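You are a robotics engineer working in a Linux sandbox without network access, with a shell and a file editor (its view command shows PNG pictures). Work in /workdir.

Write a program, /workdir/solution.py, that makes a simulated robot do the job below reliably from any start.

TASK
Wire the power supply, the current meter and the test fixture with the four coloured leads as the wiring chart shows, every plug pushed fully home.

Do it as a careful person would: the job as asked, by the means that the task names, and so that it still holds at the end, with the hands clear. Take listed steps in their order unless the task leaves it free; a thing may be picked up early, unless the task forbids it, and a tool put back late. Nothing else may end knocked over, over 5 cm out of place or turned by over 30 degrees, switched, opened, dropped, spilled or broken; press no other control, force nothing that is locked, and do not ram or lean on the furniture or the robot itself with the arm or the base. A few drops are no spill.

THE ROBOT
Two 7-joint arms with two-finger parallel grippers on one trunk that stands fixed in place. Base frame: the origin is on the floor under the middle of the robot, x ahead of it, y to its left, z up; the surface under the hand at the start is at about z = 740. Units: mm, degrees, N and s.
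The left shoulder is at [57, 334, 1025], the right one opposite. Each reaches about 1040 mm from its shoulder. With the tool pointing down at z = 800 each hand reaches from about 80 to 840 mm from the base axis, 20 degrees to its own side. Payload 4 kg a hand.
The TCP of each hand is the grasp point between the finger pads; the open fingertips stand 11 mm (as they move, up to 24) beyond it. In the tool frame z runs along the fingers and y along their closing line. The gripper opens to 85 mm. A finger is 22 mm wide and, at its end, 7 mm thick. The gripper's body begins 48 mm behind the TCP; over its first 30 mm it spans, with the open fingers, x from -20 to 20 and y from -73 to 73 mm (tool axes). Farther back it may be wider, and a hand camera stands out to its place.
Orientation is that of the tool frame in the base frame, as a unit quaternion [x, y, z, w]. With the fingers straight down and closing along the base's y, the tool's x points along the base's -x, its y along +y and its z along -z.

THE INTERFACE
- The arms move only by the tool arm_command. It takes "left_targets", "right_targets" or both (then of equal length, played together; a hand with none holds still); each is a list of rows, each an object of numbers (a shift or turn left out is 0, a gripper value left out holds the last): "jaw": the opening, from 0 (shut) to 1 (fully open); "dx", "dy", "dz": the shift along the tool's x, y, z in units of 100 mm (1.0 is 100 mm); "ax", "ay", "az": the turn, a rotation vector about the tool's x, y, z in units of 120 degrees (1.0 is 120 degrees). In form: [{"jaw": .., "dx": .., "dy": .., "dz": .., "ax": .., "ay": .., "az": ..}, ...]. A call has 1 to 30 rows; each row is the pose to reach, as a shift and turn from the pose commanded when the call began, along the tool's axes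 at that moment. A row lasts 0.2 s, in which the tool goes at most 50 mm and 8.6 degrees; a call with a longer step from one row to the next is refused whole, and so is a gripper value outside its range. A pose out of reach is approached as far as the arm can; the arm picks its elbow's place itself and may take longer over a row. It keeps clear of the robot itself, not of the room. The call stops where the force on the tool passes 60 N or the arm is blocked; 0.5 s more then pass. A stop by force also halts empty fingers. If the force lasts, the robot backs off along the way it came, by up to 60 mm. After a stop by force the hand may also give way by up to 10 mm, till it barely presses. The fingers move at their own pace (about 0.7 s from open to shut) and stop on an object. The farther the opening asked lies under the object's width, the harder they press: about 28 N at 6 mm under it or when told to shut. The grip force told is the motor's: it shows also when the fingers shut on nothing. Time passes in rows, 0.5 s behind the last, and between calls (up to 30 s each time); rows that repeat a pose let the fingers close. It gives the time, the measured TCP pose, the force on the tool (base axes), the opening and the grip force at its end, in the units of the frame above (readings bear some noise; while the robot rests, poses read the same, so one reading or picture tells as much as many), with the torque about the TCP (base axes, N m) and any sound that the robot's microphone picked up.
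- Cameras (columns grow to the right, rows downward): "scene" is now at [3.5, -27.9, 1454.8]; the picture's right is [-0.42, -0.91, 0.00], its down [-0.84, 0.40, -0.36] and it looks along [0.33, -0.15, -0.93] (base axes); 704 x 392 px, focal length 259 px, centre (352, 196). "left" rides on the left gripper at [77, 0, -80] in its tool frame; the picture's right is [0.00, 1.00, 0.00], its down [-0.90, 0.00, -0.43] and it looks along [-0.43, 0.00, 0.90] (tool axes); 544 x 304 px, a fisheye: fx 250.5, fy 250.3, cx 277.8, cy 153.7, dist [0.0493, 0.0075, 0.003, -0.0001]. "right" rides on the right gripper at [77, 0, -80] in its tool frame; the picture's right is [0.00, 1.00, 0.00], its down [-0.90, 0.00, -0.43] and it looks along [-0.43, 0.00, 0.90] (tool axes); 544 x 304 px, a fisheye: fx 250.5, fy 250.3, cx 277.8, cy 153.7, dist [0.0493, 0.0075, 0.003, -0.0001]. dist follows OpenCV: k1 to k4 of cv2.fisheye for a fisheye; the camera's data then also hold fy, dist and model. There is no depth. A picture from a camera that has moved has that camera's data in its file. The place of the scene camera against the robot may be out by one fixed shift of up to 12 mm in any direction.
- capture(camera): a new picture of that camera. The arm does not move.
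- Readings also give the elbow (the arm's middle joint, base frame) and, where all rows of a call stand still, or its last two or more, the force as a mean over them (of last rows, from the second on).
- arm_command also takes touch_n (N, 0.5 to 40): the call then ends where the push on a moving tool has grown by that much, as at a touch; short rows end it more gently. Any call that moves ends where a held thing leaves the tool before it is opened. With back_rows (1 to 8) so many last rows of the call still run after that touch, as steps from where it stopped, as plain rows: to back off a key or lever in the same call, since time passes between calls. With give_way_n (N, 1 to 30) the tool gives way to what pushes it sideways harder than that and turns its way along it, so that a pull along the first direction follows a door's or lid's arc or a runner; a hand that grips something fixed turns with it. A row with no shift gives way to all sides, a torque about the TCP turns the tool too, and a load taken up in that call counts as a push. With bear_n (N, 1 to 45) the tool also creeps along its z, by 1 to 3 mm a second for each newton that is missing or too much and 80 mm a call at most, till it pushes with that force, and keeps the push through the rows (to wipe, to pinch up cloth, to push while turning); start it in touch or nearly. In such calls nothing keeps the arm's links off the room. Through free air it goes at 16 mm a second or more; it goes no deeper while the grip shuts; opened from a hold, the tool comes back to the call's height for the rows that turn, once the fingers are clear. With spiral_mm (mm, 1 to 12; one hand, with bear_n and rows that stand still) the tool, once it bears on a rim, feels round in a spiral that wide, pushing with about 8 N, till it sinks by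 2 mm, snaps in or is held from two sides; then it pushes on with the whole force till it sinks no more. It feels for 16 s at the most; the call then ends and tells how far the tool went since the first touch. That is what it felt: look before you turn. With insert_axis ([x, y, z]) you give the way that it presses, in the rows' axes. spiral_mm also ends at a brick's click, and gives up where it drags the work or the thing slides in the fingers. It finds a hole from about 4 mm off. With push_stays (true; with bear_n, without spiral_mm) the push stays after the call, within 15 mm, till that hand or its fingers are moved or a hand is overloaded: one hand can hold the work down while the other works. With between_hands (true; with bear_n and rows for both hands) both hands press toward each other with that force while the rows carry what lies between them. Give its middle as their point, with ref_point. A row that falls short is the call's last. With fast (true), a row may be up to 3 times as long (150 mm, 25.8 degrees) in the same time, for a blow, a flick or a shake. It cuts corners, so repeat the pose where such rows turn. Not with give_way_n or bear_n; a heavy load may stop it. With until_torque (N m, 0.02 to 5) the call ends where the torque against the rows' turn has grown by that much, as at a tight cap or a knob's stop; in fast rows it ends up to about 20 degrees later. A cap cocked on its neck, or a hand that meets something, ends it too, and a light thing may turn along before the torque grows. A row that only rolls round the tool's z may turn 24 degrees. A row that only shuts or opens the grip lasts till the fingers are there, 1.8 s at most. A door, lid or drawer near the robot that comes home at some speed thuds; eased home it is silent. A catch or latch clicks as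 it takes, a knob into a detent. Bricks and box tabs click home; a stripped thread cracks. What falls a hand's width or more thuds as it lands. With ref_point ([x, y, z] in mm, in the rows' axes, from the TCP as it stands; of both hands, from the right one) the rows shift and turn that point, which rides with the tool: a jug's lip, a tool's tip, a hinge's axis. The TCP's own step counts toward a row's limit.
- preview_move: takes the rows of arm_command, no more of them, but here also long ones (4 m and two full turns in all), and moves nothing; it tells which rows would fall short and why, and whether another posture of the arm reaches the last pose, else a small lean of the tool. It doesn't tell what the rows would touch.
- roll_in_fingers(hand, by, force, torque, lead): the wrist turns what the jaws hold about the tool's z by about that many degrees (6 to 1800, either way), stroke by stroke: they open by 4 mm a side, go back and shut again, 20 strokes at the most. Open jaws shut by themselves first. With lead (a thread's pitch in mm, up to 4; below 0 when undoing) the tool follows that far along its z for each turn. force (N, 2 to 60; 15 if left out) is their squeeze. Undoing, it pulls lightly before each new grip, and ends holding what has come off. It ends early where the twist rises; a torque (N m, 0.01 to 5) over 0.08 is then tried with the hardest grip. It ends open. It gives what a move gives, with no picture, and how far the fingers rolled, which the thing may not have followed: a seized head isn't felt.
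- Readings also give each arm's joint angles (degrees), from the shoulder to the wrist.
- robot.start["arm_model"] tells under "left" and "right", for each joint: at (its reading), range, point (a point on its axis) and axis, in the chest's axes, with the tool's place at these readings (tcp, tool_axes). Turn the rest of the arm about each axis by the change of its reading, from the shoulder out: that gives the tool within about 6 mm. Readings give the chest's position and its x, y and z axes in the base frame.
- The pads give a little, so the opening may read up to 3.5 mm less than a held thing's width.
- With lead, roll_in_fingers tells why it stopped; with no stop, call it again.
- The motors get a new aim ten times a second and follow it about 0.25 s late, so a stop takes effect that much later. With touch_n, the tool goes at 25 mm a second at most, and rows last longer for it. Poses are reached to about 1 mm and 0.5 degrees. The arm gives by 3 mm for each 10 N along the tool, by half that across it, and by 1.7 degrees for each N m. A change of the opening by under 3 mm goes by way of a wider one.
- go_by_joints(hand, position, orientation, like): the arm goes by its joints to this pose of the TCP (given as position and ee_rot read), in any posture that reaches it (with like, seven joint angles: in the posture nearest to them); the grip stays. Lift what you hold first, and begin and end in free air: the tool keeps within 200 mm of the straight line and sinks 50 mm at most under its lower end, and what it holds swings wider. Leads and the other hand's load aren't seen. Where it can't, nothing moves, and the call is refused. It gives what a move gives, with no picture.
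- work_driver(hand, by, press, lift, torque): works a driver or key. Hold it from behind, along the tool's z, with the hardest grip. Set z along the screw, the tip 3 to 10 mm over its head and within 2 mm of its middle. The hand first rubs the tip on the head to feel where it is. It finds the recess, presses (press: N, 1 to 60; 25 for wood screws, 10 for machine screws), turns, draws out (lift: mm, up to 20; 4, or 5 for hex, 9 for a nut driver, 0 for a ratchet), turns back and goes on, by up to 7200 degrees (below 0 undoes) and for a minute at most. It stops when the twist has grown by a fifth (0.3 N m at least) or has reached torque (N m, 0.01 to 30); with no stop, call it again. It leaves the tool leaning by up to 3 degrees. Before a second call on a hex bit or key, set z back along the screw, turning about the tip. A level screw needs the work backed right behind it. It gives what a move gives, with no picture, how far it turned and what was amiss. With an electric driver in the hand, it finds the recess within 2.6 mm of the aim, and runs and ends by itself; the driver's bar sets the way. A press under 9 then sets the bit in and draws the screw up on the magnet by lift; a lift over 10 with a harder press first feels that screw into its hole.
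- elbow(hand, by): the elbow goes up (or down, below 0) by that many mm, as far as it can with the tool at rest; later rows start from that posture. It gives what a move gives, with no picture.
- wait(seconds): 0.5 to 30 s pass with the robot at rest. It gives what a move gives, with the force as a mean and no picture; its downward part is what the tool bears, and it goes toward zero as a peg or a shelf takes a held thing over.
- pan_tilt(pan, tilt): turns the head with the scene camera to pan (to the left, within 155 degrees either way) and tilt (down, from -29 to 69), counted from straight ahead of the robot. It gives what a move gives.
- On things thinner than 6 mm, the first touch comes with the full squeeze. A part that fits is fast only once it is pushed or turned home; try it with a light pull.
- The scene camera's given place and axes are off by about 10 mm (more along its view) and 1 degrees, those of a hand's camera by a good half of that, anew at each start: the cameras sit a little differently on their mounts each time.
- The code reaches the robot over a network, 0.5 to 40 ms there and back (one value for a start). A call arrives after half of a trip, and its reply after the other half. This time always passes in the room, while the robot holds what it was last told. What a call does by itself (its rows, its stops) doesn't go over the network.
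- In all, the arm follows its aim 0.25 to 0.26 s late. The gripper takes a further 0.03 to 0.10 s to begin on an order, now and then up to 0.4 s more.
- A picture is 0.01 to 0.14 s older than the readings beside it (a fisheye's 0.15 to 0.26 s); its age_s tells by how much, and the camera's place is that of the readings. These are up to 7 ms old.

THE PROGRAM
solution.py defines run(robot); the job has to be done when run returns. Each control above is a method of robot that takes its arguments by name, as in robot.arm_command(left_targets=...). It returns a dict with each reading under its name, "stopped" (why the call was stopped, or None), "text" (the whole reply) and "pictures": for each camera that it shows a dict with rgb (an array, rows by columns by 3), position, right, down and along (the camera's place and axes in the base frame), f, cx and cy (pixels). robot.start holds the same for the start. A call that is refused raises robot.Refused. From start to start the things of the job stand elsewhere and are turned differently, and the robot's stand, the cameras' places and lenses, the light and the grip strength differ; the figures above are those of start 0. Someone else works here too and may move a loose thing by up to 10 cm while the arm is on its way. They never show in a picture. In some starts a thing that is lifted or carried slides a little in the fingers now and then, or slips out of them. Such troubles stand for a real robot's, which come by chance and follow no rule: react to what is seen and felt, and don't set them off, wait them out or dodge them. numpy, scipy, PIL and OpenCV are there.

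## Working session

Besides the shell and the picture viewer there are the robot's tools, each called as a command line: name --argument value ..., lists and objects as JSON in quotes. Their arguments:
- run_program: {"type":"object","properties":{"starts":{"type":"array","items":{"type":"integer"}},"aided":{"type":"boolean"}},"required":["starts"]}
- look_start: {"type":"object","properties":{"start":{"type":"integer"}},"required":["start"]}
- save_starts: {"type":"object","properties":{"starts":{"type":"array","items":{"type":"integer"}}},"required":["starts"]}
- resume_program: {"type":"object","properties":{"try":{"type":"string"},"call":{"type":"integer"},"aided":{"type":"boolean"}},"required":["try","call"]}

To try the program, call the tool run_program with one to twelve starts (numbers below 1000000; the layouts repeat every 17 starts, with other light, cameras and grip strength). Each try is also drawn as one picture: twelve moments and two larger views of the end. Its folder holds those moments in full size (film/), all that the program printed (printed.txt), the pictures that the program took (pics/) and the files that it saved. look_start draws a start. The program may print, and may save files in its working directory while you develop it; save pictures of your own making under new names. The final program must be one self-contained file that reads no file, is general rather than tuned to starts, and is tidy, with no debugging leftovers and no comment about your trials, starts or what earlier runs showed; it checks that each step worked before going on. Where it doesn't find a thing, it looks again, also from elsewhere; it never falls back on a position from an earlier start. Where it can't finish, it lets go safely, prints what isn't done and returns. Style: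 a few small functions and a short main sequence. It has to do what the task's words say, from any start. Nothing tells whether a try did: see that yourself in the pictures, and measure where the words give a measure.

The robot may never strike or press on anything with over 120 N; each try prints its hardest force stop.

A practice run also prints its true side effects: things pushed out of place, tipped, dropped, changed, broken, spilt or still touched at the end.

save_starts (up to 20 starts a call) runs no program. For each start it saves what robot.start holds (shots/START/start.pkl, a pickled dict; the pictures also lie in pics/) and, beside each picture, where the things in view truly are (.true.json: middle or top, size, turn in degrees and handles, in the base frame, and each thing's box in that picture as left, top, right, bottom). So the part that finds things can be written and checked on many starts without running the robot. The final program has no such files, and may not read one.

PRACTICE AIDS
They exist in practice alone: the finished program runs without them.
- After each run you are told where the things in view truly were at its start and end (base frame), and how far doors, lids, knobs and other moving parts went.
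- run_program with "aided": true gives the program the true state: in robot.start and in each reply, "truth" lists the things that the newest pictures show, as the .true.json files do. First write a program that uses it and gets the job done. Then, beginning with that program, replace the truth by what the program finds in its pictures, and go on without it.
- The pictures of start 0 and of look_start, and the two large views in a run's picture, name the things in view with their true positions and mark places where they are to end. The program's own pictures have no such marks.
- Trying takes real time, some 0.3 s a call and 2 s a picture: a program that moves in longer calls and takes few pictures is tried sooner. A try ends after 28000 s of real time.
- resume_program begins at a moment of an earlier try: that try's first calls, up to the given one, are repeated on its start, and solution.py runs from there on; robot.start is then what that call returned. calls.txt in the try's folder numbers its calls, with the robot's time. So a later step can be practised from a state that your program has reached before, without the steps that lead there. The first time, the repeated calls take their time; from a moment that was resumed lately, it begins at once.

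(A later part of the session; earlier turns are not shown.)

View /workdir/tmp/charts.png

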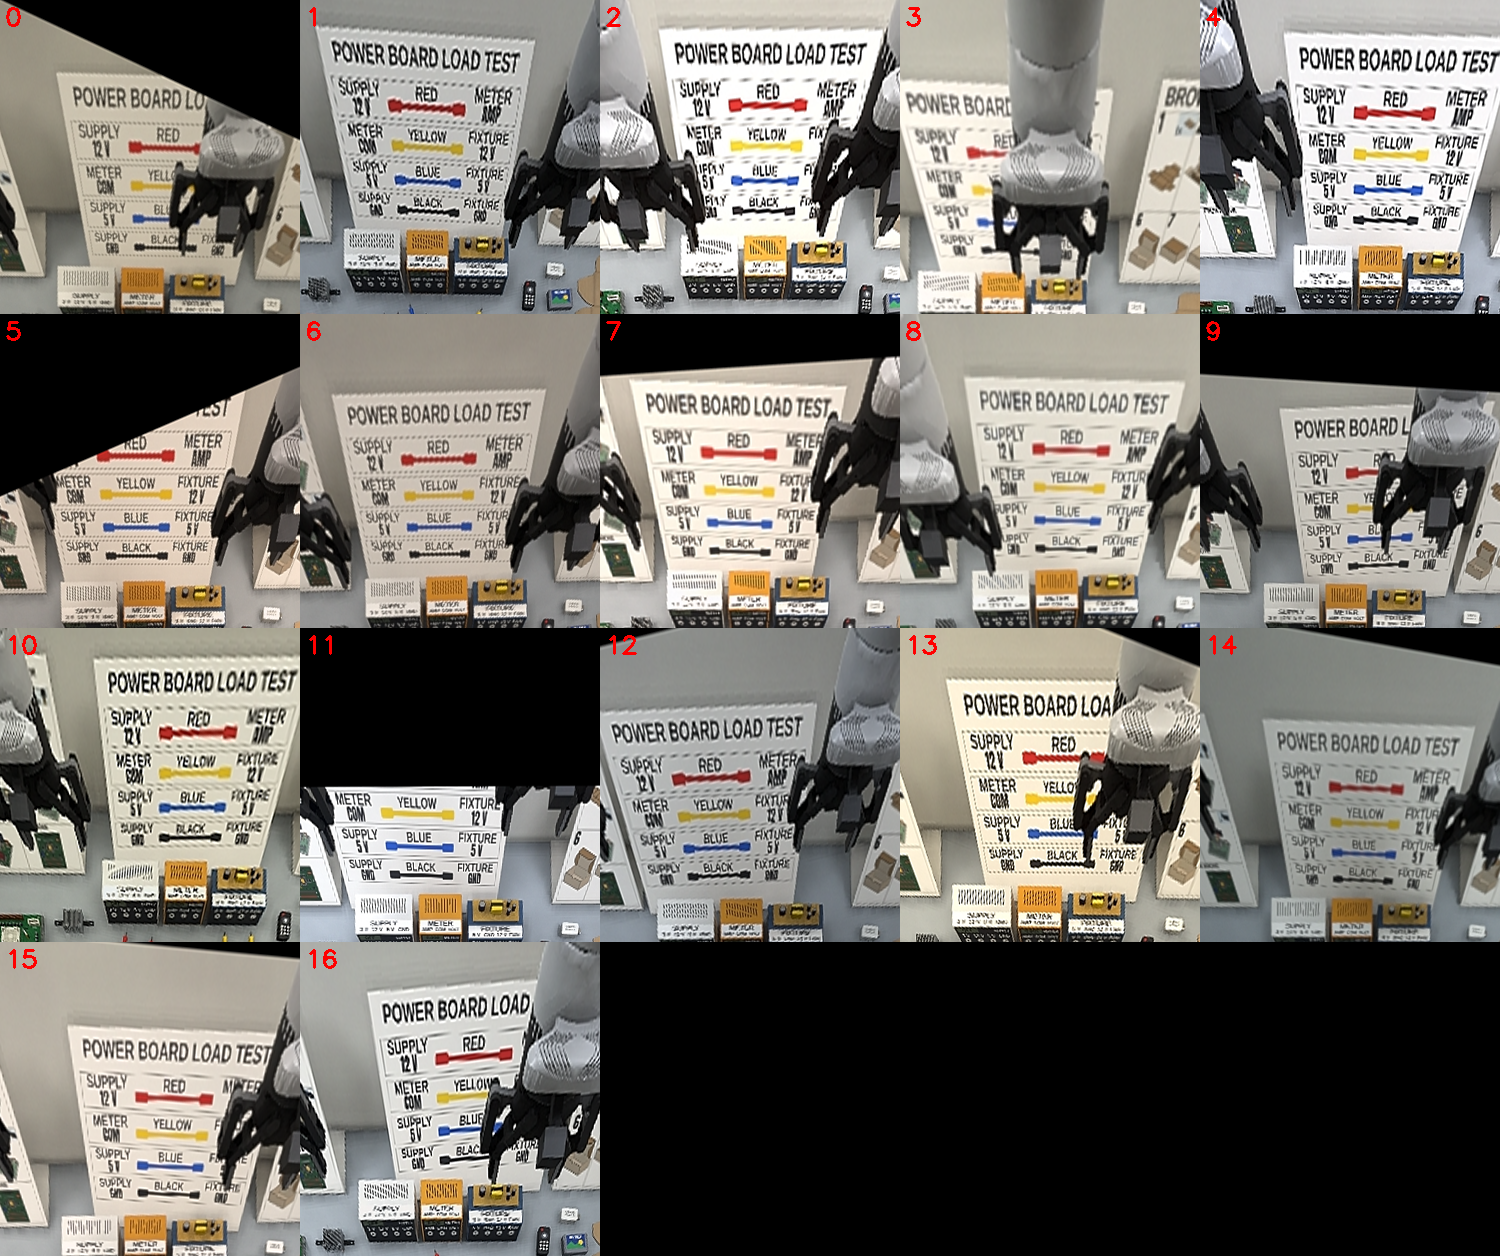

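```bash
cd /workdir; mkdir -p dev; cat > dev/base.py <<'EOF'
import numpy as np, cv2, pickle, time
from scipy.spatial.transform import Rotation as Rot

def tool_rot(yaw, lean):
    """Fingers down, heading yaw, their tips leaning ahead by lean (degrees)."""
    return Rot.from_euler('ZY', [yaw, 180 - lean], degrees=True).as_matrix()

class Arm:
    def __init__(self, robot, side):
        self.robot, self.side = robot, side
        self.read(robot.start)
    def read(self, r):
        self.last = r
        self.p = np.array(r[self.side + '_position'], float)
        self.R = Rot.from_quat(r[self.side + '_ee_rot']).as_matrix()
        self.F = np.array(r[self.side + '_wrist_force'], float)
        return r
    def rows(self, p, R, jaw=None, step=40., turn=7.5):
        d = self.R.T @ (np.asarray(p, float) - self.p)
        a = Rot.from_matrix(self.R.T @ R).as_rotvec(degrees=True)
        n = int(max(1, np.ceil(np.linalg.norm(d) / step), np.ceil(np.linalg.norm(a) / turn)))
        out = []
        for k in range(1, n + 1):
            row = dict(zip(('dx', 'dy', 'dz', 'ax', 'ay', 'az'), map(float, np.r_[d / 100, a / 120] * k / n)))
            if jaw is not None: row['jaw'] = jaw / 85.
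            out.append(row)
        return out
    def cmd(self, rows, **kw):
        return self.read(self.robot.arm_command(**{self.side + '_targets': rows}, **kw))
    def go(self, p, R, jaw=None, step=40., turn=7.5, **kw):
        return self.cmd(self.rows(p, R, jaw, step, turn), **kw)
EOF
cat dev/base.py > solution.py; cat >> solution.py <<'EOF'

def run(robot):
    L, Rr = Arm(robot, 'left'), Arm(robot, 'right')
    log = []
    r = L.go([400, 500, 1050], tool_rot(0, 0))
    print(r['text']); print(r.keys(), r['pictures'].keys())
    for p, yaw, lean in [([430, 50, 950], 0, 0), ([450, 130, 830], 0, 20), ([470, 130, 800], 0, 35), ([470, 0, 800], 0, 35), ([470, -110, 800], 0, 35), ([400, -70, 790], 0, 20),([400, -70, 790], 0, 0)]:
        t=time.time()
        r = Rr.go(p, tool_rot(yaw, lean), jaw=30)
        print(p, yaw, lean, time.time()-t, r['pictures'].keys()); print(r['text'])
        c = robot.capture(camera='right')
        print(c['text'], c.keys())
        log.append((r, c))
    pickle.dump(log, open('log.pkl', 'wb'))
EOF
```

```text
(no output)
```

run_program --starts '[0]' --aided true

```text
start 0: the program ran to its end; ended at 12 s after 15 calls; force stops 0; side effects: none; picture: runs/002_start0/film.png
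truly, at the start (base frame, mm): blue lead middle [294.0, 209.0, 742.0]; blue plug middle [423.0, 216.0, 746.0], turned -104.0 degrees; blue plug middle [403.0, 140.0, 746.0], turned -104.0 degrees; red lead middle [324.0, 88.0, 742.0]; red plug middle [453.0, 102.0, 746.0], turned -101.0 degrees; red plug middle [437.0, 26.0, 746.0], turned -101.0 degrees; black lead middle [246.0, 11.0, 742.0]; black plug middle [373.0, -9.0, 746.0], turned -116.0 degrees; black plug middle [339.0, -79.0, 746.0], turned -116.0 degrees; yellow lead middle [327.0, -172.0, 742.0]; yellow plug middle [402.0, -68.0, 746.0], turned -53.0 degrees; yellow plug middle [449.0, -130.0, 746.0], turned -53.0 degrees; flash module middle [404.0, 340.0, 767.0], turned -90.0 degrees; large heat sink middle [505.0, 335.0, 755.0], turned -90.0 degrees; thumb nut middle [344.0, 310.0, 764.0], turned -90.0 degrees; clock cell middle [358.0, 366.0, 758.0], turned -90.0 degrees
truly, at the end (base frame, mm): blue lead middle [294.0, 209.0, 742.0]; blue plug middle [423.0, 216.0, 746.0], turned -104.0 degrees; blue plug middle [403.0, 140.0, 746.0], turned -104.0 degrees; red lead middle [324.0, 88.0, 742.0]; red plug middle [453.0, 102.0, 746.0], turned -101.0 degrees; red plug middle [437.0, 26.0, 746.0], turned -101.0 degrees; black lead middle [246.0, 11.0, 742.0]; black plug middle [373.0, -9.0, 746.0], turned -116.0 degrees; black plug middle [339.0, -79.0, 746.0], turned -116.0 degrees; yellow lead middle [327.0, -172.0, 742.0]; yellow plug middle [402.0, -68.0, 746.0], turned -53.0 degrees; yellow plug middle [449.0, -130.0, 746.0], turned -53.0 degrees; remote middle [500.0, -287.0, 748.0], turned -4.0 degrees; mainboard middle [435.0, 515.0, 762.0], turned -90.0 degrees; brown mailer left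 inner wall middle [364.0, -382.0, 741.0], turned to 0.0 degrees (shut 90.0, open 0.0); clock cell middle [358.0, 366.0, 758.0], turned -90.0 degrees
truly, parts that move: brown mailer left inner wall turns from 90 (shut) to 0 (open) degrees: 0 at the start, 0 to 0 on the way, 0 at the end
0.0
left_joint angles: [-78.6, 40.2, -94.5, 92.6, 40.0, 90.9, 163.4]
left_elbow: [99.3, 594.6, 1350.7]
right_position: [470.6, -110.5, 800.0]
right_ee_rot: [-0.002, 0.954, -0.001, 0.301]
right_wrist_force: [-0.1, -0.7, -0.4]
right_wrist_torque: [0.05, 0.0, 0.07]
right_opening: 29.9
right_grasp_force: 0.1
right_joint angles: [44.8, 37.0, 2.3, 130.7, 122.0, 26.0, 17.4]
right_elbow: [239.4, -157.2, 1361.5]
right joints allow a turn about the tool's z of: [210.0, -210.0]
chest position: [-0.3, 0.1, 1024.8]
chest axes: [[1.0, 0.0, 0.0], [0.0, 1.0, 0.0], [0.0, 0.0, 1.0]]
head pan, tilt: [-25.1, 68.8]
taken dict_keys(['stopped', 'text', 'taken', 'truth', 'pictures'])
[400, -70, 790] 0 20 1.9009430408477783 dict_keys([])
time: 11.2
left_position: [400.7, 499.1, 1050.2]
left_ee_rot: [0.0, 1.0, 0.0, 0.0]
left_wrist_force: [-0.7, 0.1, -0.8]
left_wrist_torque: [-0.06, -0.03, -0.03]
left_opening: 85.3
left_grasp_force: 0.0
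left_joint angles: [-78.5, 40.2, -94.5, 92.6, 40.0, 91.0, 163.4]
left_elbow: [99.3, 594.6, 1350.7]
right_position: [400.0, -70.1, 789.9]
right_ee_rot: [0.004, 0.984, -0.002, 0.178]
right_wrist_force: [-0.8, -1.1, -0.8]
right_wrist_torque: [-0.03, 0.02, -0.02]
right_opening: 29.9
right_grasp_force: 0.0
right_joint angles: [84.1, 43.7, 51.7, 125.9, 112.5, -19.6, 17.3]
right_elbow: [96.9, -38.6, 1325.7]
right joints allow a turn about the tool's z of: [200.0, -210.0]
chest position: [-0.2, 0.1, 1024.8]
chest axes: [[1.0, 0.0, 0.0], [0.0, 1.0, 0.0], [0.0, 0.0, 1.0]]
head pan, tilt: [-25.1, 68.8]
taken dict_keys(['stopped', 'text', 'taken', 'truth', 'pictures'])
[400, -70, 790] 0 0 1.2929637432098389 dict_keys([])
time: 12.3
left_position: [400.7, 499.1, 1050.2]
left_ee_rot: [0.0, 1.0, 0.0, 0.0]
left_wrist_force: [-0.8, 0.1, -0.3]
left_wrist_torque: [0.0, -0.01, 0.0]
left_opening: 85.3
left_grasp_force: 0.1
left_joint angles: [-78.6, 40.1, -94.5, 92.6, 40.1, 90.9, 163.4]
left_elbow: [99.7, 594.3, 1350.0]
right_position: [399.8, -70.4, 790.4]
right_ee_rot: [-0.003, 1.0, 0.001, 0.0]
right_wrist_force: [-0.5, 0.0, -0.1]
right_wrist_torque: [-0.02, 0.0, -0.01]
right_opening: 29.9
right_grasp_force: 0.0
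right_joint angles: [71.5, 47.1, 53.4, 110.6, 129.2, -49.6, 9.7]
right_elbow: [164.4, -34.9, 1308.0]
right joints allow a turn about the tool's z of: [200.0, -200.0]
chest position: [-0.2, 0.1, 1024.8]
chest axes: [[1.0, 0.0, 0.0], [0.0, 1.0, 0.0], [0.0, 0.0, 1.0]]
head pan, tilt: [-25.1, 68.8]
taken dict_keys(['stopped', 'text', 'taken', 'truth', 'pictures'])
```

```bash
cd /workdir; ls -R runs/002_start0 | head -60; head -50 runs/002_start0/printed.txt; cat runs/002_start0/calls.txt | cut -c1-200; python3 -c "
import cv2,glob,numpy as np
fs=sorted(glob.glob('runs/002_start0/pics/*right.png'))
print(fs)
ims=[cv2.resize(cv2.rotate(cv2.imread(f),cv2.ROTATE_180),None,fx=1.5,fy=1.5,interpolation=cv2.INTER_CUBIC) for f in fs][-6:]
cv2.imwrite('tmp/a.png',np.vstack([np.hstack(ims[i:i+2]) for i in (0,2,4)]))
"
```

```text
runs/002_start0:
calls.txt
film
film.png
log.pkl
pics
printed.txt
solution.py

runs/002_start0/film:
00_0s.png
01_0s.png
02_6s.png
03_6s.png
04_6s.png
05_6s.png
06_11s.png
07_11s.png
08_11s.png
09_11s.png
10_12s.png
11_12s.png

runs/002_start0/pics:
000_left.json
000_left.png
000_right.json
000_right.png
000_scene.json
000_scene.png
003_right.json
003_right.png
006_right.json
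006_right.png
008_right.json
008_right.png
010_right.json
010_right.png
012_right.json
012_right.png
015_right.json
015_right.png
017_right.json
017_right.png
time: 2.5
left_position: [400.6, 499.2, 1050.2]
left_ee_rot: [0.0, 1.0, 0.0, 0.0]
left_wrist_force: [-0.3, -0.2, -0.1]
left_wrist_torque: [0.04, 0.0, 0.04]
left_opening: 85.3
left_grasp_force: 0.0
left_joint angles: [-78.5, 40.2, -94.5, 92.6, 40.0, 91.0, 163.4]
left_elbow: [99.3, 594.6, 1350.7]
right_position: [444.2, -118.3, 1035.8]
right_ee_rot: [0.0, 1.0, 0.0, 0.0]
right_wrist_force: [-0.3, 0.0, 0.5]
right_wrist_torque: [-0.04, 0.01, 0.0]
right_opening: 85.1
right_grasp_force: 0.0
right_joint angles: [3.8, 22.7, -36.7, 84.9, 13.7, 77.0, 138.6]
right_elbow: [218.3, -326.6, 1415.9]
left joints allow a turn about the tool's z of: [30.0, -360.0]
chest position: [-0.2, 0.1, 1024.8]
chest axes: [[1.0, 0.0, 0.0], [0.0, 1.0, 0.0], [0.0, 0.0, 1.0]]
head pan, tilt: [-25.1, 68.8]
dict_keys(['stopped', 'text', 'time', 'left_position', 'left_ee_rot', 'left_wrist_force', 'left_wrist_torque', 'left_opening', 'left_grasp_force', 'left_joint angles', 'left_elbow', 'right_position', 'right_ee_rot', 'right_wrist_force', 'right_wrist_torque', 'right_opening', 'right_grasp_force', 'right_joint angles', 'right_elbow', "left joints allow a turn about the tool's z of", 'chest position', 'chest axes', 'head pan, tilt', 'truth', 'pictures']) dict_keys([])
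[430, 50, 950] 0 0 1.9090020656585693 dict_keys([])
time: 4.2
left_position: [400.6, 499.1, 1050.3]
left_ee_rot: [0.0, 1.0, 0.0, 0.0]
left_wrist_force: [0.3, -0.5, 0.6]
left_wrist_torque: [-0.01, -0.04, 0.04]
left_opening: 85.3
left_grasp_force: 0.2
left_joint angles: [-78.5, 40.2, -94.5, 92.6, 40.0, 90.9, 163.4]
left_elbow: [99.3, 594.6, 1350.7]
right_position: [430.6, 48.7, 949.1]
right_ee_rot: [0.001, 1.0, 0.0, -0.001]
right_wrist_force: [-0.3, -0.2, -0.2]
right_wrist_torque: [-0.02, -0.01, 0.01]
right_opening: 29.9
right_grasp_force: 0.0
right_joint angles: [27.0, 38.7, -33.8, 76.0, 21.4, 71.7, 118.3]
right_elbow: [293.2, -219.7, 1353.3]
right joints allow a turn about the tool's z of: [350.0, -80.0]
chest position: [-0.2, 0.1, 1024.8]
chest axes: [[1.0, 0.0001, 0.0], [-0.0001, 1.0, 0.0], [0.0, 0.0, 1.0]]
head pan, tilt: [-25.1, 68.8]
taken dict_keys(['stopped', 'text', 'taken', 'truth', 'pictures'])
[450, 130, 830] 0 20 1.5364670753479004 dict_keys([])
time: 5.5
left_position: [400.6, 499.1, 1050.2]
left_ee_rot: [0.0, 1.0, 0.0, 0.0]
left_wrist_force: [-0.3, -1.2, 0.1]
1 2.5 s arm_command
2 4.2 s arm_command
3 4.2 s capture
4 5.5 s arm_command
5 5.5 s capture
6 6.7 s arm_command
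7 6.7 s capture
8 8.0 s arm_command
9 8.0 s capture
10 9.4 s arm_command
11 9.4 s capture
12 11.2 s arm_command
13 11.2 s capture
14 12.3 s arm_command
15 12.3 s capture
['runs/002_start0/pics/000_right.png', 'runs/002_start0/pics/003_right.png', 'runs/002_start0/pics/006_right.png', 'runs/002_start0/pics/008_right.png', 'runs/002_start0/pics/010_right.png', 'runs/002_start0/pics/012_right.png', 'runs/002_start0/pics/015_right.png', 'runs/002_start0/pics/017_right.png']
```

View /workdir/tmp/a.png

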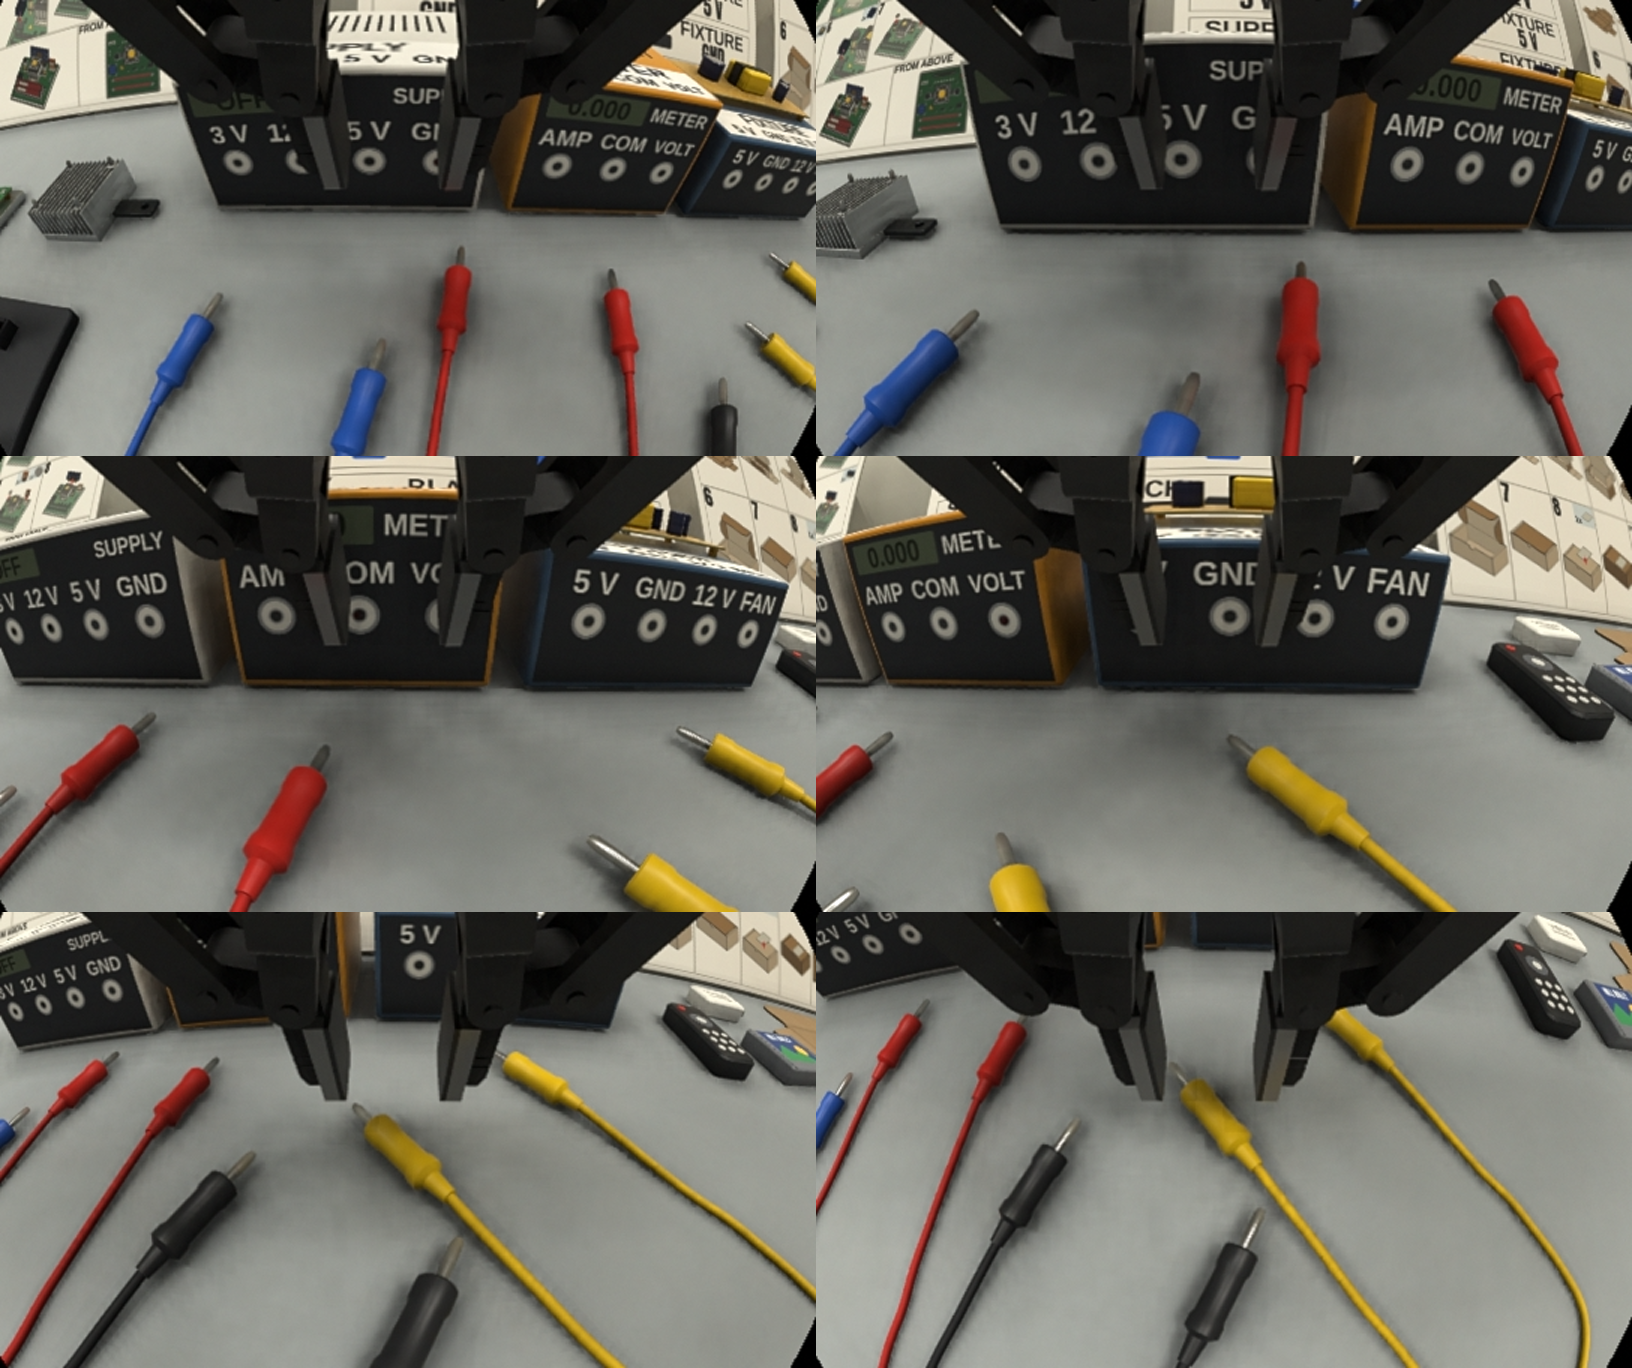

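View /workdir/runs/002_start0/film.png

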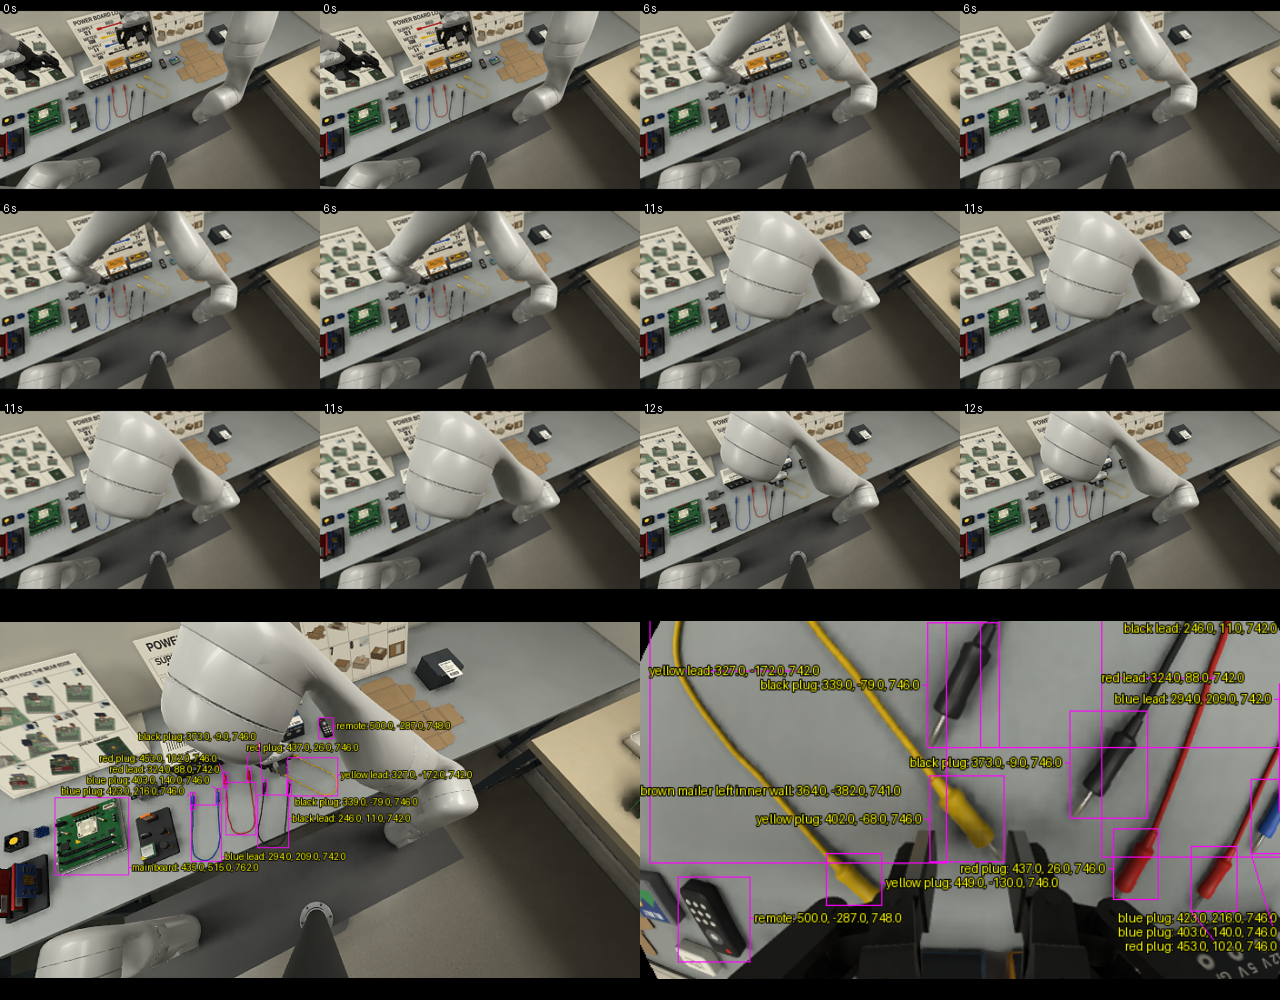

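```bash
cd /workdir; cat > dev/cam.py <<'EOF'
import numpy as np, cv2, json, pickle
from scipy.spatial.transform import Rotation as Rot
def load(path):
    d=json.load(open(path[:-4]+'.json'))
    d={k:(np.array(v) if isinstance(v,list) else v) for k,v in d.items()}
    d['rgb']=cv2.imread(path)[...,::-1].copy()
    return d
def axes(p): 
    A=np.stack([p['right'],p['down'],p['along']],1)
    u,s,vt=np.linalg.svd(A); return u@vt
def proj_cam(p,Q):
    if 'dist' not in p:
        return np.stack([Q[...,0]/Q[...,2]*p['f']+p['cx'],Q[...,1]/Q[...,2]*p['f']+p['cy']],-1)
    r=np.hypot(Q[...,0],Q[...,1])+1e-9; t=np.arctan2(r,Q[...,2]); k=p['dist']; t2=t*t
    s=t*(1+t2*(k[0]+t2*(k[1]+t2*(k[2]+t2*k[3]))))/r
    return np.stack([Q[...,0]*s*p['f']+p['cx'],Q[...,1]*s*p['fy']+p['cy']],-1)
def project(p,P): return proj_cam(p,(np.asarray(P,float)-p['position'])@axes(p))
def rays_cam(p,uv):
    uv=np.asarray(uv,float)
    x=(uv[...,0]-p['cx'])/p['f']; y=(uv[...,1]-p['cy'])/p.get('fy',p['f'])
    if 'dist' not in p:
        v=np.stack([x,y,np.ones_like(x)],-1); return v/np.linalg.norm(v,axis=-1,keepdims=True)
    d=np.hypot(x,y)+1e-9; t=d.copy(); k=p['dist']
    for _ in range(12):
        t2=t*t; t=d/(1+t2*(k[0]+t2*(k[1]+t2*(k[2]+t2*k[3]))))
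    return np.stack([x/d*np.sin(t),y/d*np.sin(t),np.cos(t)],-1)
def rays(p,uv): return rays_cam(p,uv)@axes(p).T
def warp(p,P):
    uv=project(p,P).astype('f')
    return cv2.remap(p['rgb'],uv[...,0],uv[...,1],cv2.INTER_CUBIC)
EOF
python3 - <<'EOF'
import sys; sys.path.insert(0,'dev')
from cam import *
import glob
tiles=[]
for f in sorted(glob.glob('runs/002_start0/pics/*right.png'))[1:7]:
    p=load(f)
    Z,Y=np.meshgrid(np.arange(830,725,-.4),np.arange(260,-260,-.4),indexing='ij')
    im=warp(p,np.stack([np.full_like(Z,520.),Y,Z],-1))
    tiles.append(im[...,::-1])
cv2.imwrite('tmp/a.png',np.vstack(tiles))
EOF
```

```text
(no output)
```

View /workdir/tmp/a.png

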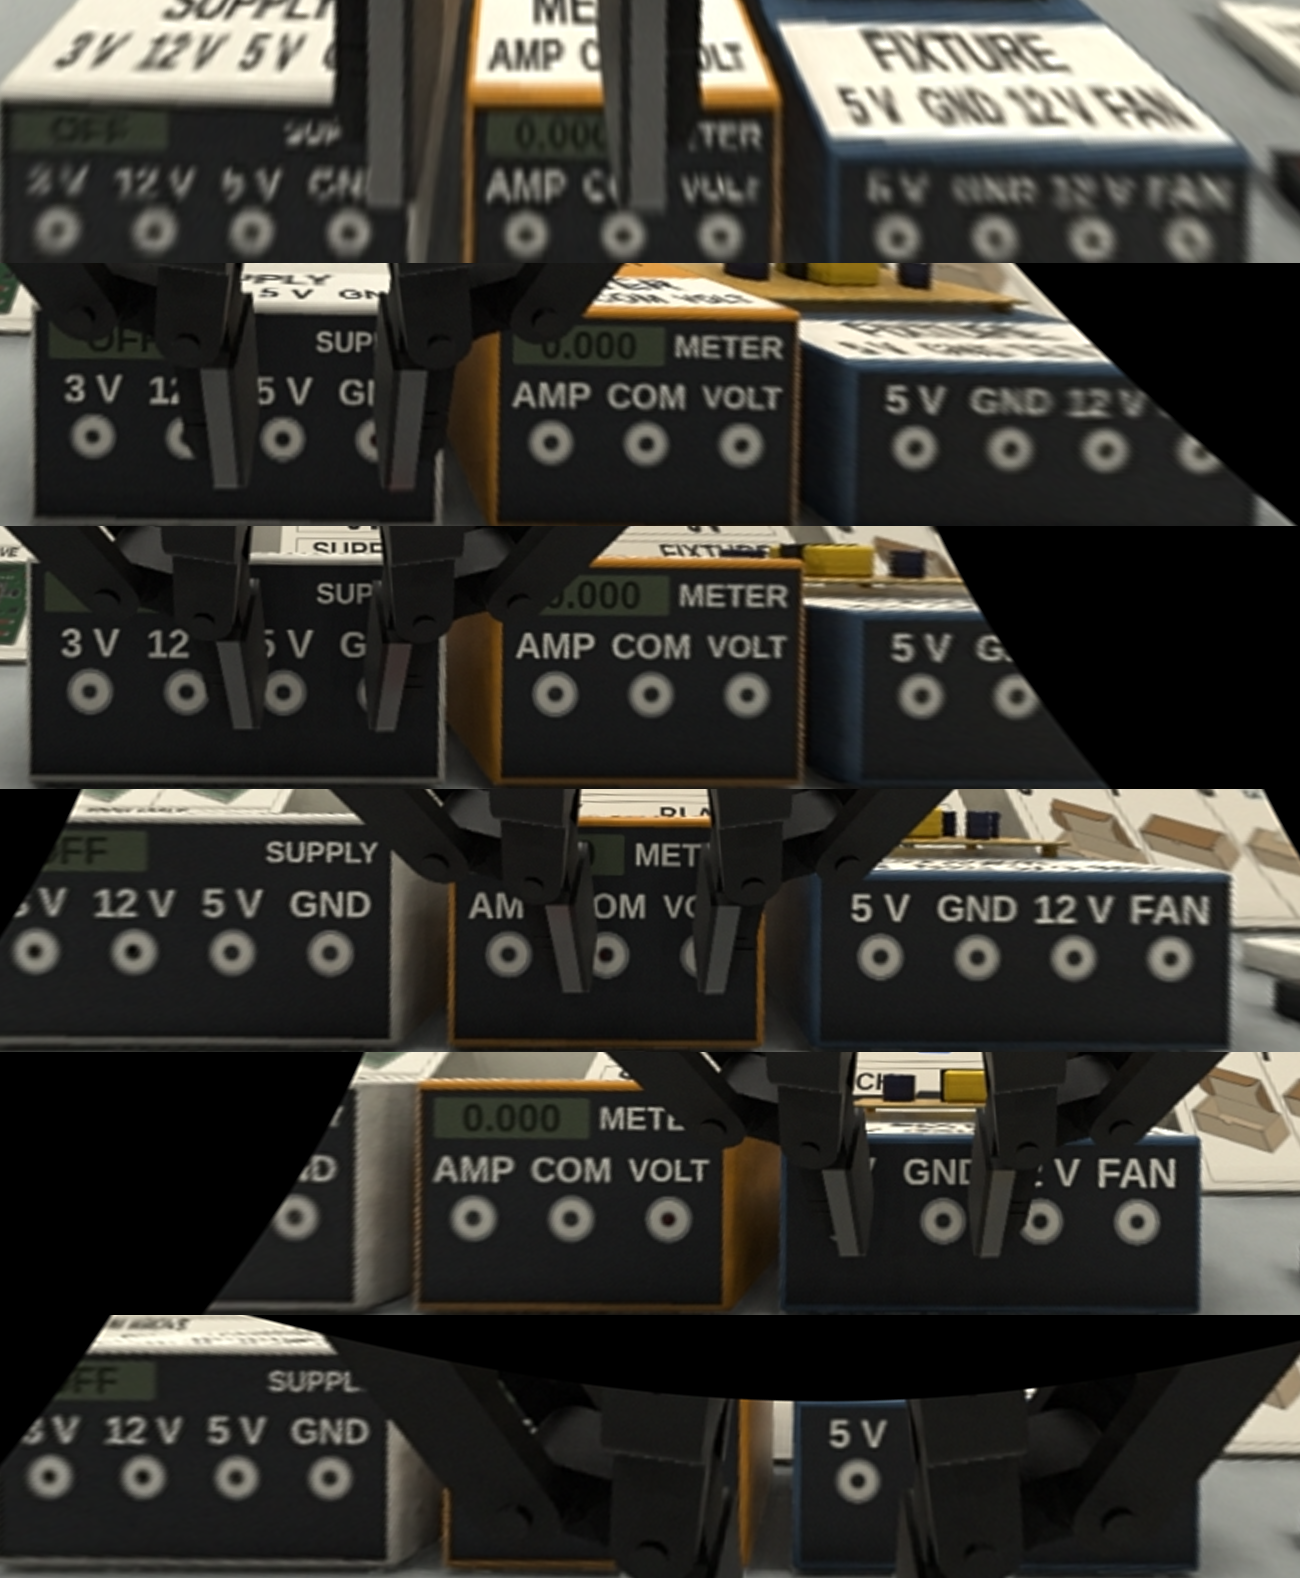

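```bash
cd /workdir; cat > dev/ring0.py <<'EOF'
import sys; sys.path.insert(0,'dev')
from cam import *
import glob
from scipy.optimize import least_squares
from scipy import ndimage as ndi
def score_map(p, z=772):
    g=np.log(p['rgb'].astype('f').mean(2)+10)
    X,Y=np.meshgrid(np.arange(420,720,1.5),np.arange(400,-350,-1.),indexing='ij')
    def at(dy,dz):
        uv=project(p,np.stack([X,Y+dy,np.full_like(X,z+dz)],-1)).astype('f')
        return cv2.remap(g,uv[...,0],uv[...,1],cv2.INTER_LINEAR,borderValue=np.nan)
    a=np.arange(8)*np.pi/4
    ring=np.stack([at(5*np.cos(t),5*np.sin(t)) for t in a]); out=np.stack([at(10.5*np.cos(t),10.5*np.sin(t)) for t in a])
    s=np.nan_to_num(np.minimum(ring.min(0)-np.sort(out,0)[-2], 3*(ring.mean(0)-at(0,0))))
    return X,Y,s
if __name__=='__main__':
  for f in sorted(glob.glob('runs/002_start0/pics/*right.png'))[1:7]:
    p=load(f); X,Y,s=score_map(p)
    pk=(s==ndi.maximum_filter(s,15))&(s>0.2)
    print(f); print(sorted([(float(y),float(x),round(float(v),2)) for x,y,v in zip(X[pk],Y[pk],s[pk])],reverse=True))
EOF
time python3 dev/ring0.py
```

```text
runs/002_start0/pics/003_right.png
[(216.0, 501.0, 0.72), (182.0, 501.0, 0.7), (145.0, 499.5, 0.8), (111.0, 499.5, 0.85), (49.0, 499.5, 1.04), (15.0, 499.5, 0.94), (-19.0, 499.5, 0.97), (-80.0, 499.5, 0.86), (-113.0, 498.0, 0.72), (-146.0, 498.0, 0.76), (-180.0, 498.0, 0.61)]
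runs/002_start0/pics/006_right.png
[(214.0, 504.0, 1.32), (146.0, 502.5, 1.34), (128.0, 579.0, 0.24), (119.0, 531.0, 0.7), (114.0, 502.5, 0.28), (50.0, 501.0, 1.33), (28.0, 528.0, 0.23), (16.0, 501.0, 1.31), (6.0, 528.0, 0.7), (-4.0, 528.0, 0.29), (-16.0, 499.5, 1.3), (-41.0, 528.0, 0.25), (-52.0, 526.5, 0.33), (-67.0, 571.5, 0.38), (-70.0, 640.5, 0.29), (-74.0, 498.0, 1.22), (-96.0, 571.5, 0.66), (-108.0, 498.0, 1.13), (-141.0, 525.0, 0.55), (-141.0, 498.0, 1.12), (-160.0, 523.5, 0.66), (-183.0, 523.5, 0.55)]
runs/002_start0/pics/008_right.png
[(212.0, 499.5, 1.31), (178.0, 496.5, 1.29), (144.0, 495.0, 1.06), (115.0, 565.5, 0.82), (53.0, 495.0, 1.33), (20.0, 495.0, 1.29), (-12.0, 495.0, 1.32), (-33.0, 561.0, 1.32), (-69.0, 493.5, 1.26), (-79.0, 561.0, 0.89), (-92.0, 561.0, 0.43), (-143.0, 549.0, 0.29)]
runs/002_start0/pics/010_right.png
[(231.0, 571.5, 0.32), (221.0, 562.5, 0.35), (219.0, 502.5, 1.28), (183.0, 571.5, 0.96), (182.0, 501.0, 1.32), (156.0, 573.0, 1.29), (147.0, 501.0, 1.32), (112.0, 499.5, 1.3), (49.0, 499.5, 1.29), (24.0, 568.5, 0.72), (13.0, 496.5, 0.74), (-78.0, 496.5, 1.32), (-103.0, 555.0, 0.26), (-112.0, 496.5, 1.29), (-143.0, 495.0, 1.31), (-152.0, 562.5, 1.21), (-174.0, 493.5, 1.33), (-179.0, 562.5, 1.11), (-282.0, 565.5, 0.28)]
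runs/002_start0/pics/012_right.png
[(88.0, 568.5, 0.78), (75.0, 567.0, 1.31), (44.0, 496.5, 1.31), (26.0, 565.5, 1.16), (12.0, 565.5, 0.23), (12.0, 498.0, 1.3), (-22.0, 496.5, 1.28), (-105.0, 562.5, 1.06), (-116.0, 492.0, 1.26), (-150.0, 495.0, 1.14), (-181.0, 493.5, 1.35), (-235.0, 567.0, 0.22)]
runs/002_start0/pics/015_right.png
[(311.0, 576.0, 0.22), (272.0, 570.0, 0.48), (217.0, 561.0, 0.28), (214.0, 501.0, 1.23), (184.0, 568.5, 0.97), (177.0, 499.5, 1.29), (160.0, 570.0, 0.96), (142.0, 498.0, 1.31), (110.0, 499.5, 1.32), (102.0, 523.5, 0.21), (-81.0, 495.0, 1.33)]
real	0m2.518s
user	0m2.075s
sys	0m0.707s
```

```bash
cd /workdir; cat dev/base.py > solution.py; cat >> solution.py <<'EOF'

def run(robot):
    L, A = Arm(robot, 'left'), Arm(robot, 'right')
    L.go([380, 520, 1080], tool_rot(0, 0))
    pl = [t for t in robot.start['truth'] if 'plug' in t['name']]
    X = np.mean([t['centre'][0] for t in pl]) + 95
    Y = np.mean([t['centre'][1] for t in pl])
    log = []
    views = [([400, 20, 930], 0, 30), ([X-90, Y+120, 860], 0, 35), ([X-70, Y+140, 830], -30, 30), ([X-60, Y+20, 810], 0, 40), ([X-70, Y-110, 830], 30, 30), ([X-60, Y-110, 860], 0, 30),
             ([X-10, Y-60, 900], 20, 10), ([X-10, Y+100, 900], -20, 10), ([X-130, Y, 960], 0, 0), ([X-130, Y+120, 900], 0, -10), ([X-130, Y-120, 900], 0, -10)]
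    for i, (p, yaw, lean) in enumerate(views):
        r = A.go(p, tool_rot(yaw, lean), jaw=85)
        if i in (1, 2):
            c = robot.capture(camera='right'); c['moving'] = True
            log.append((r, c))
        r = A.read(robot.wait(seconds=0.5))
        print(p, yaw, lean, r['right_position'], r['right_joint angles'], r['stopped'])
        c = robot.capture(camera='right')
        log.append((r, c))
    pickle.dump(log, open('log.pkl', 'wb'))
EOF
```

```text
(no output)
```

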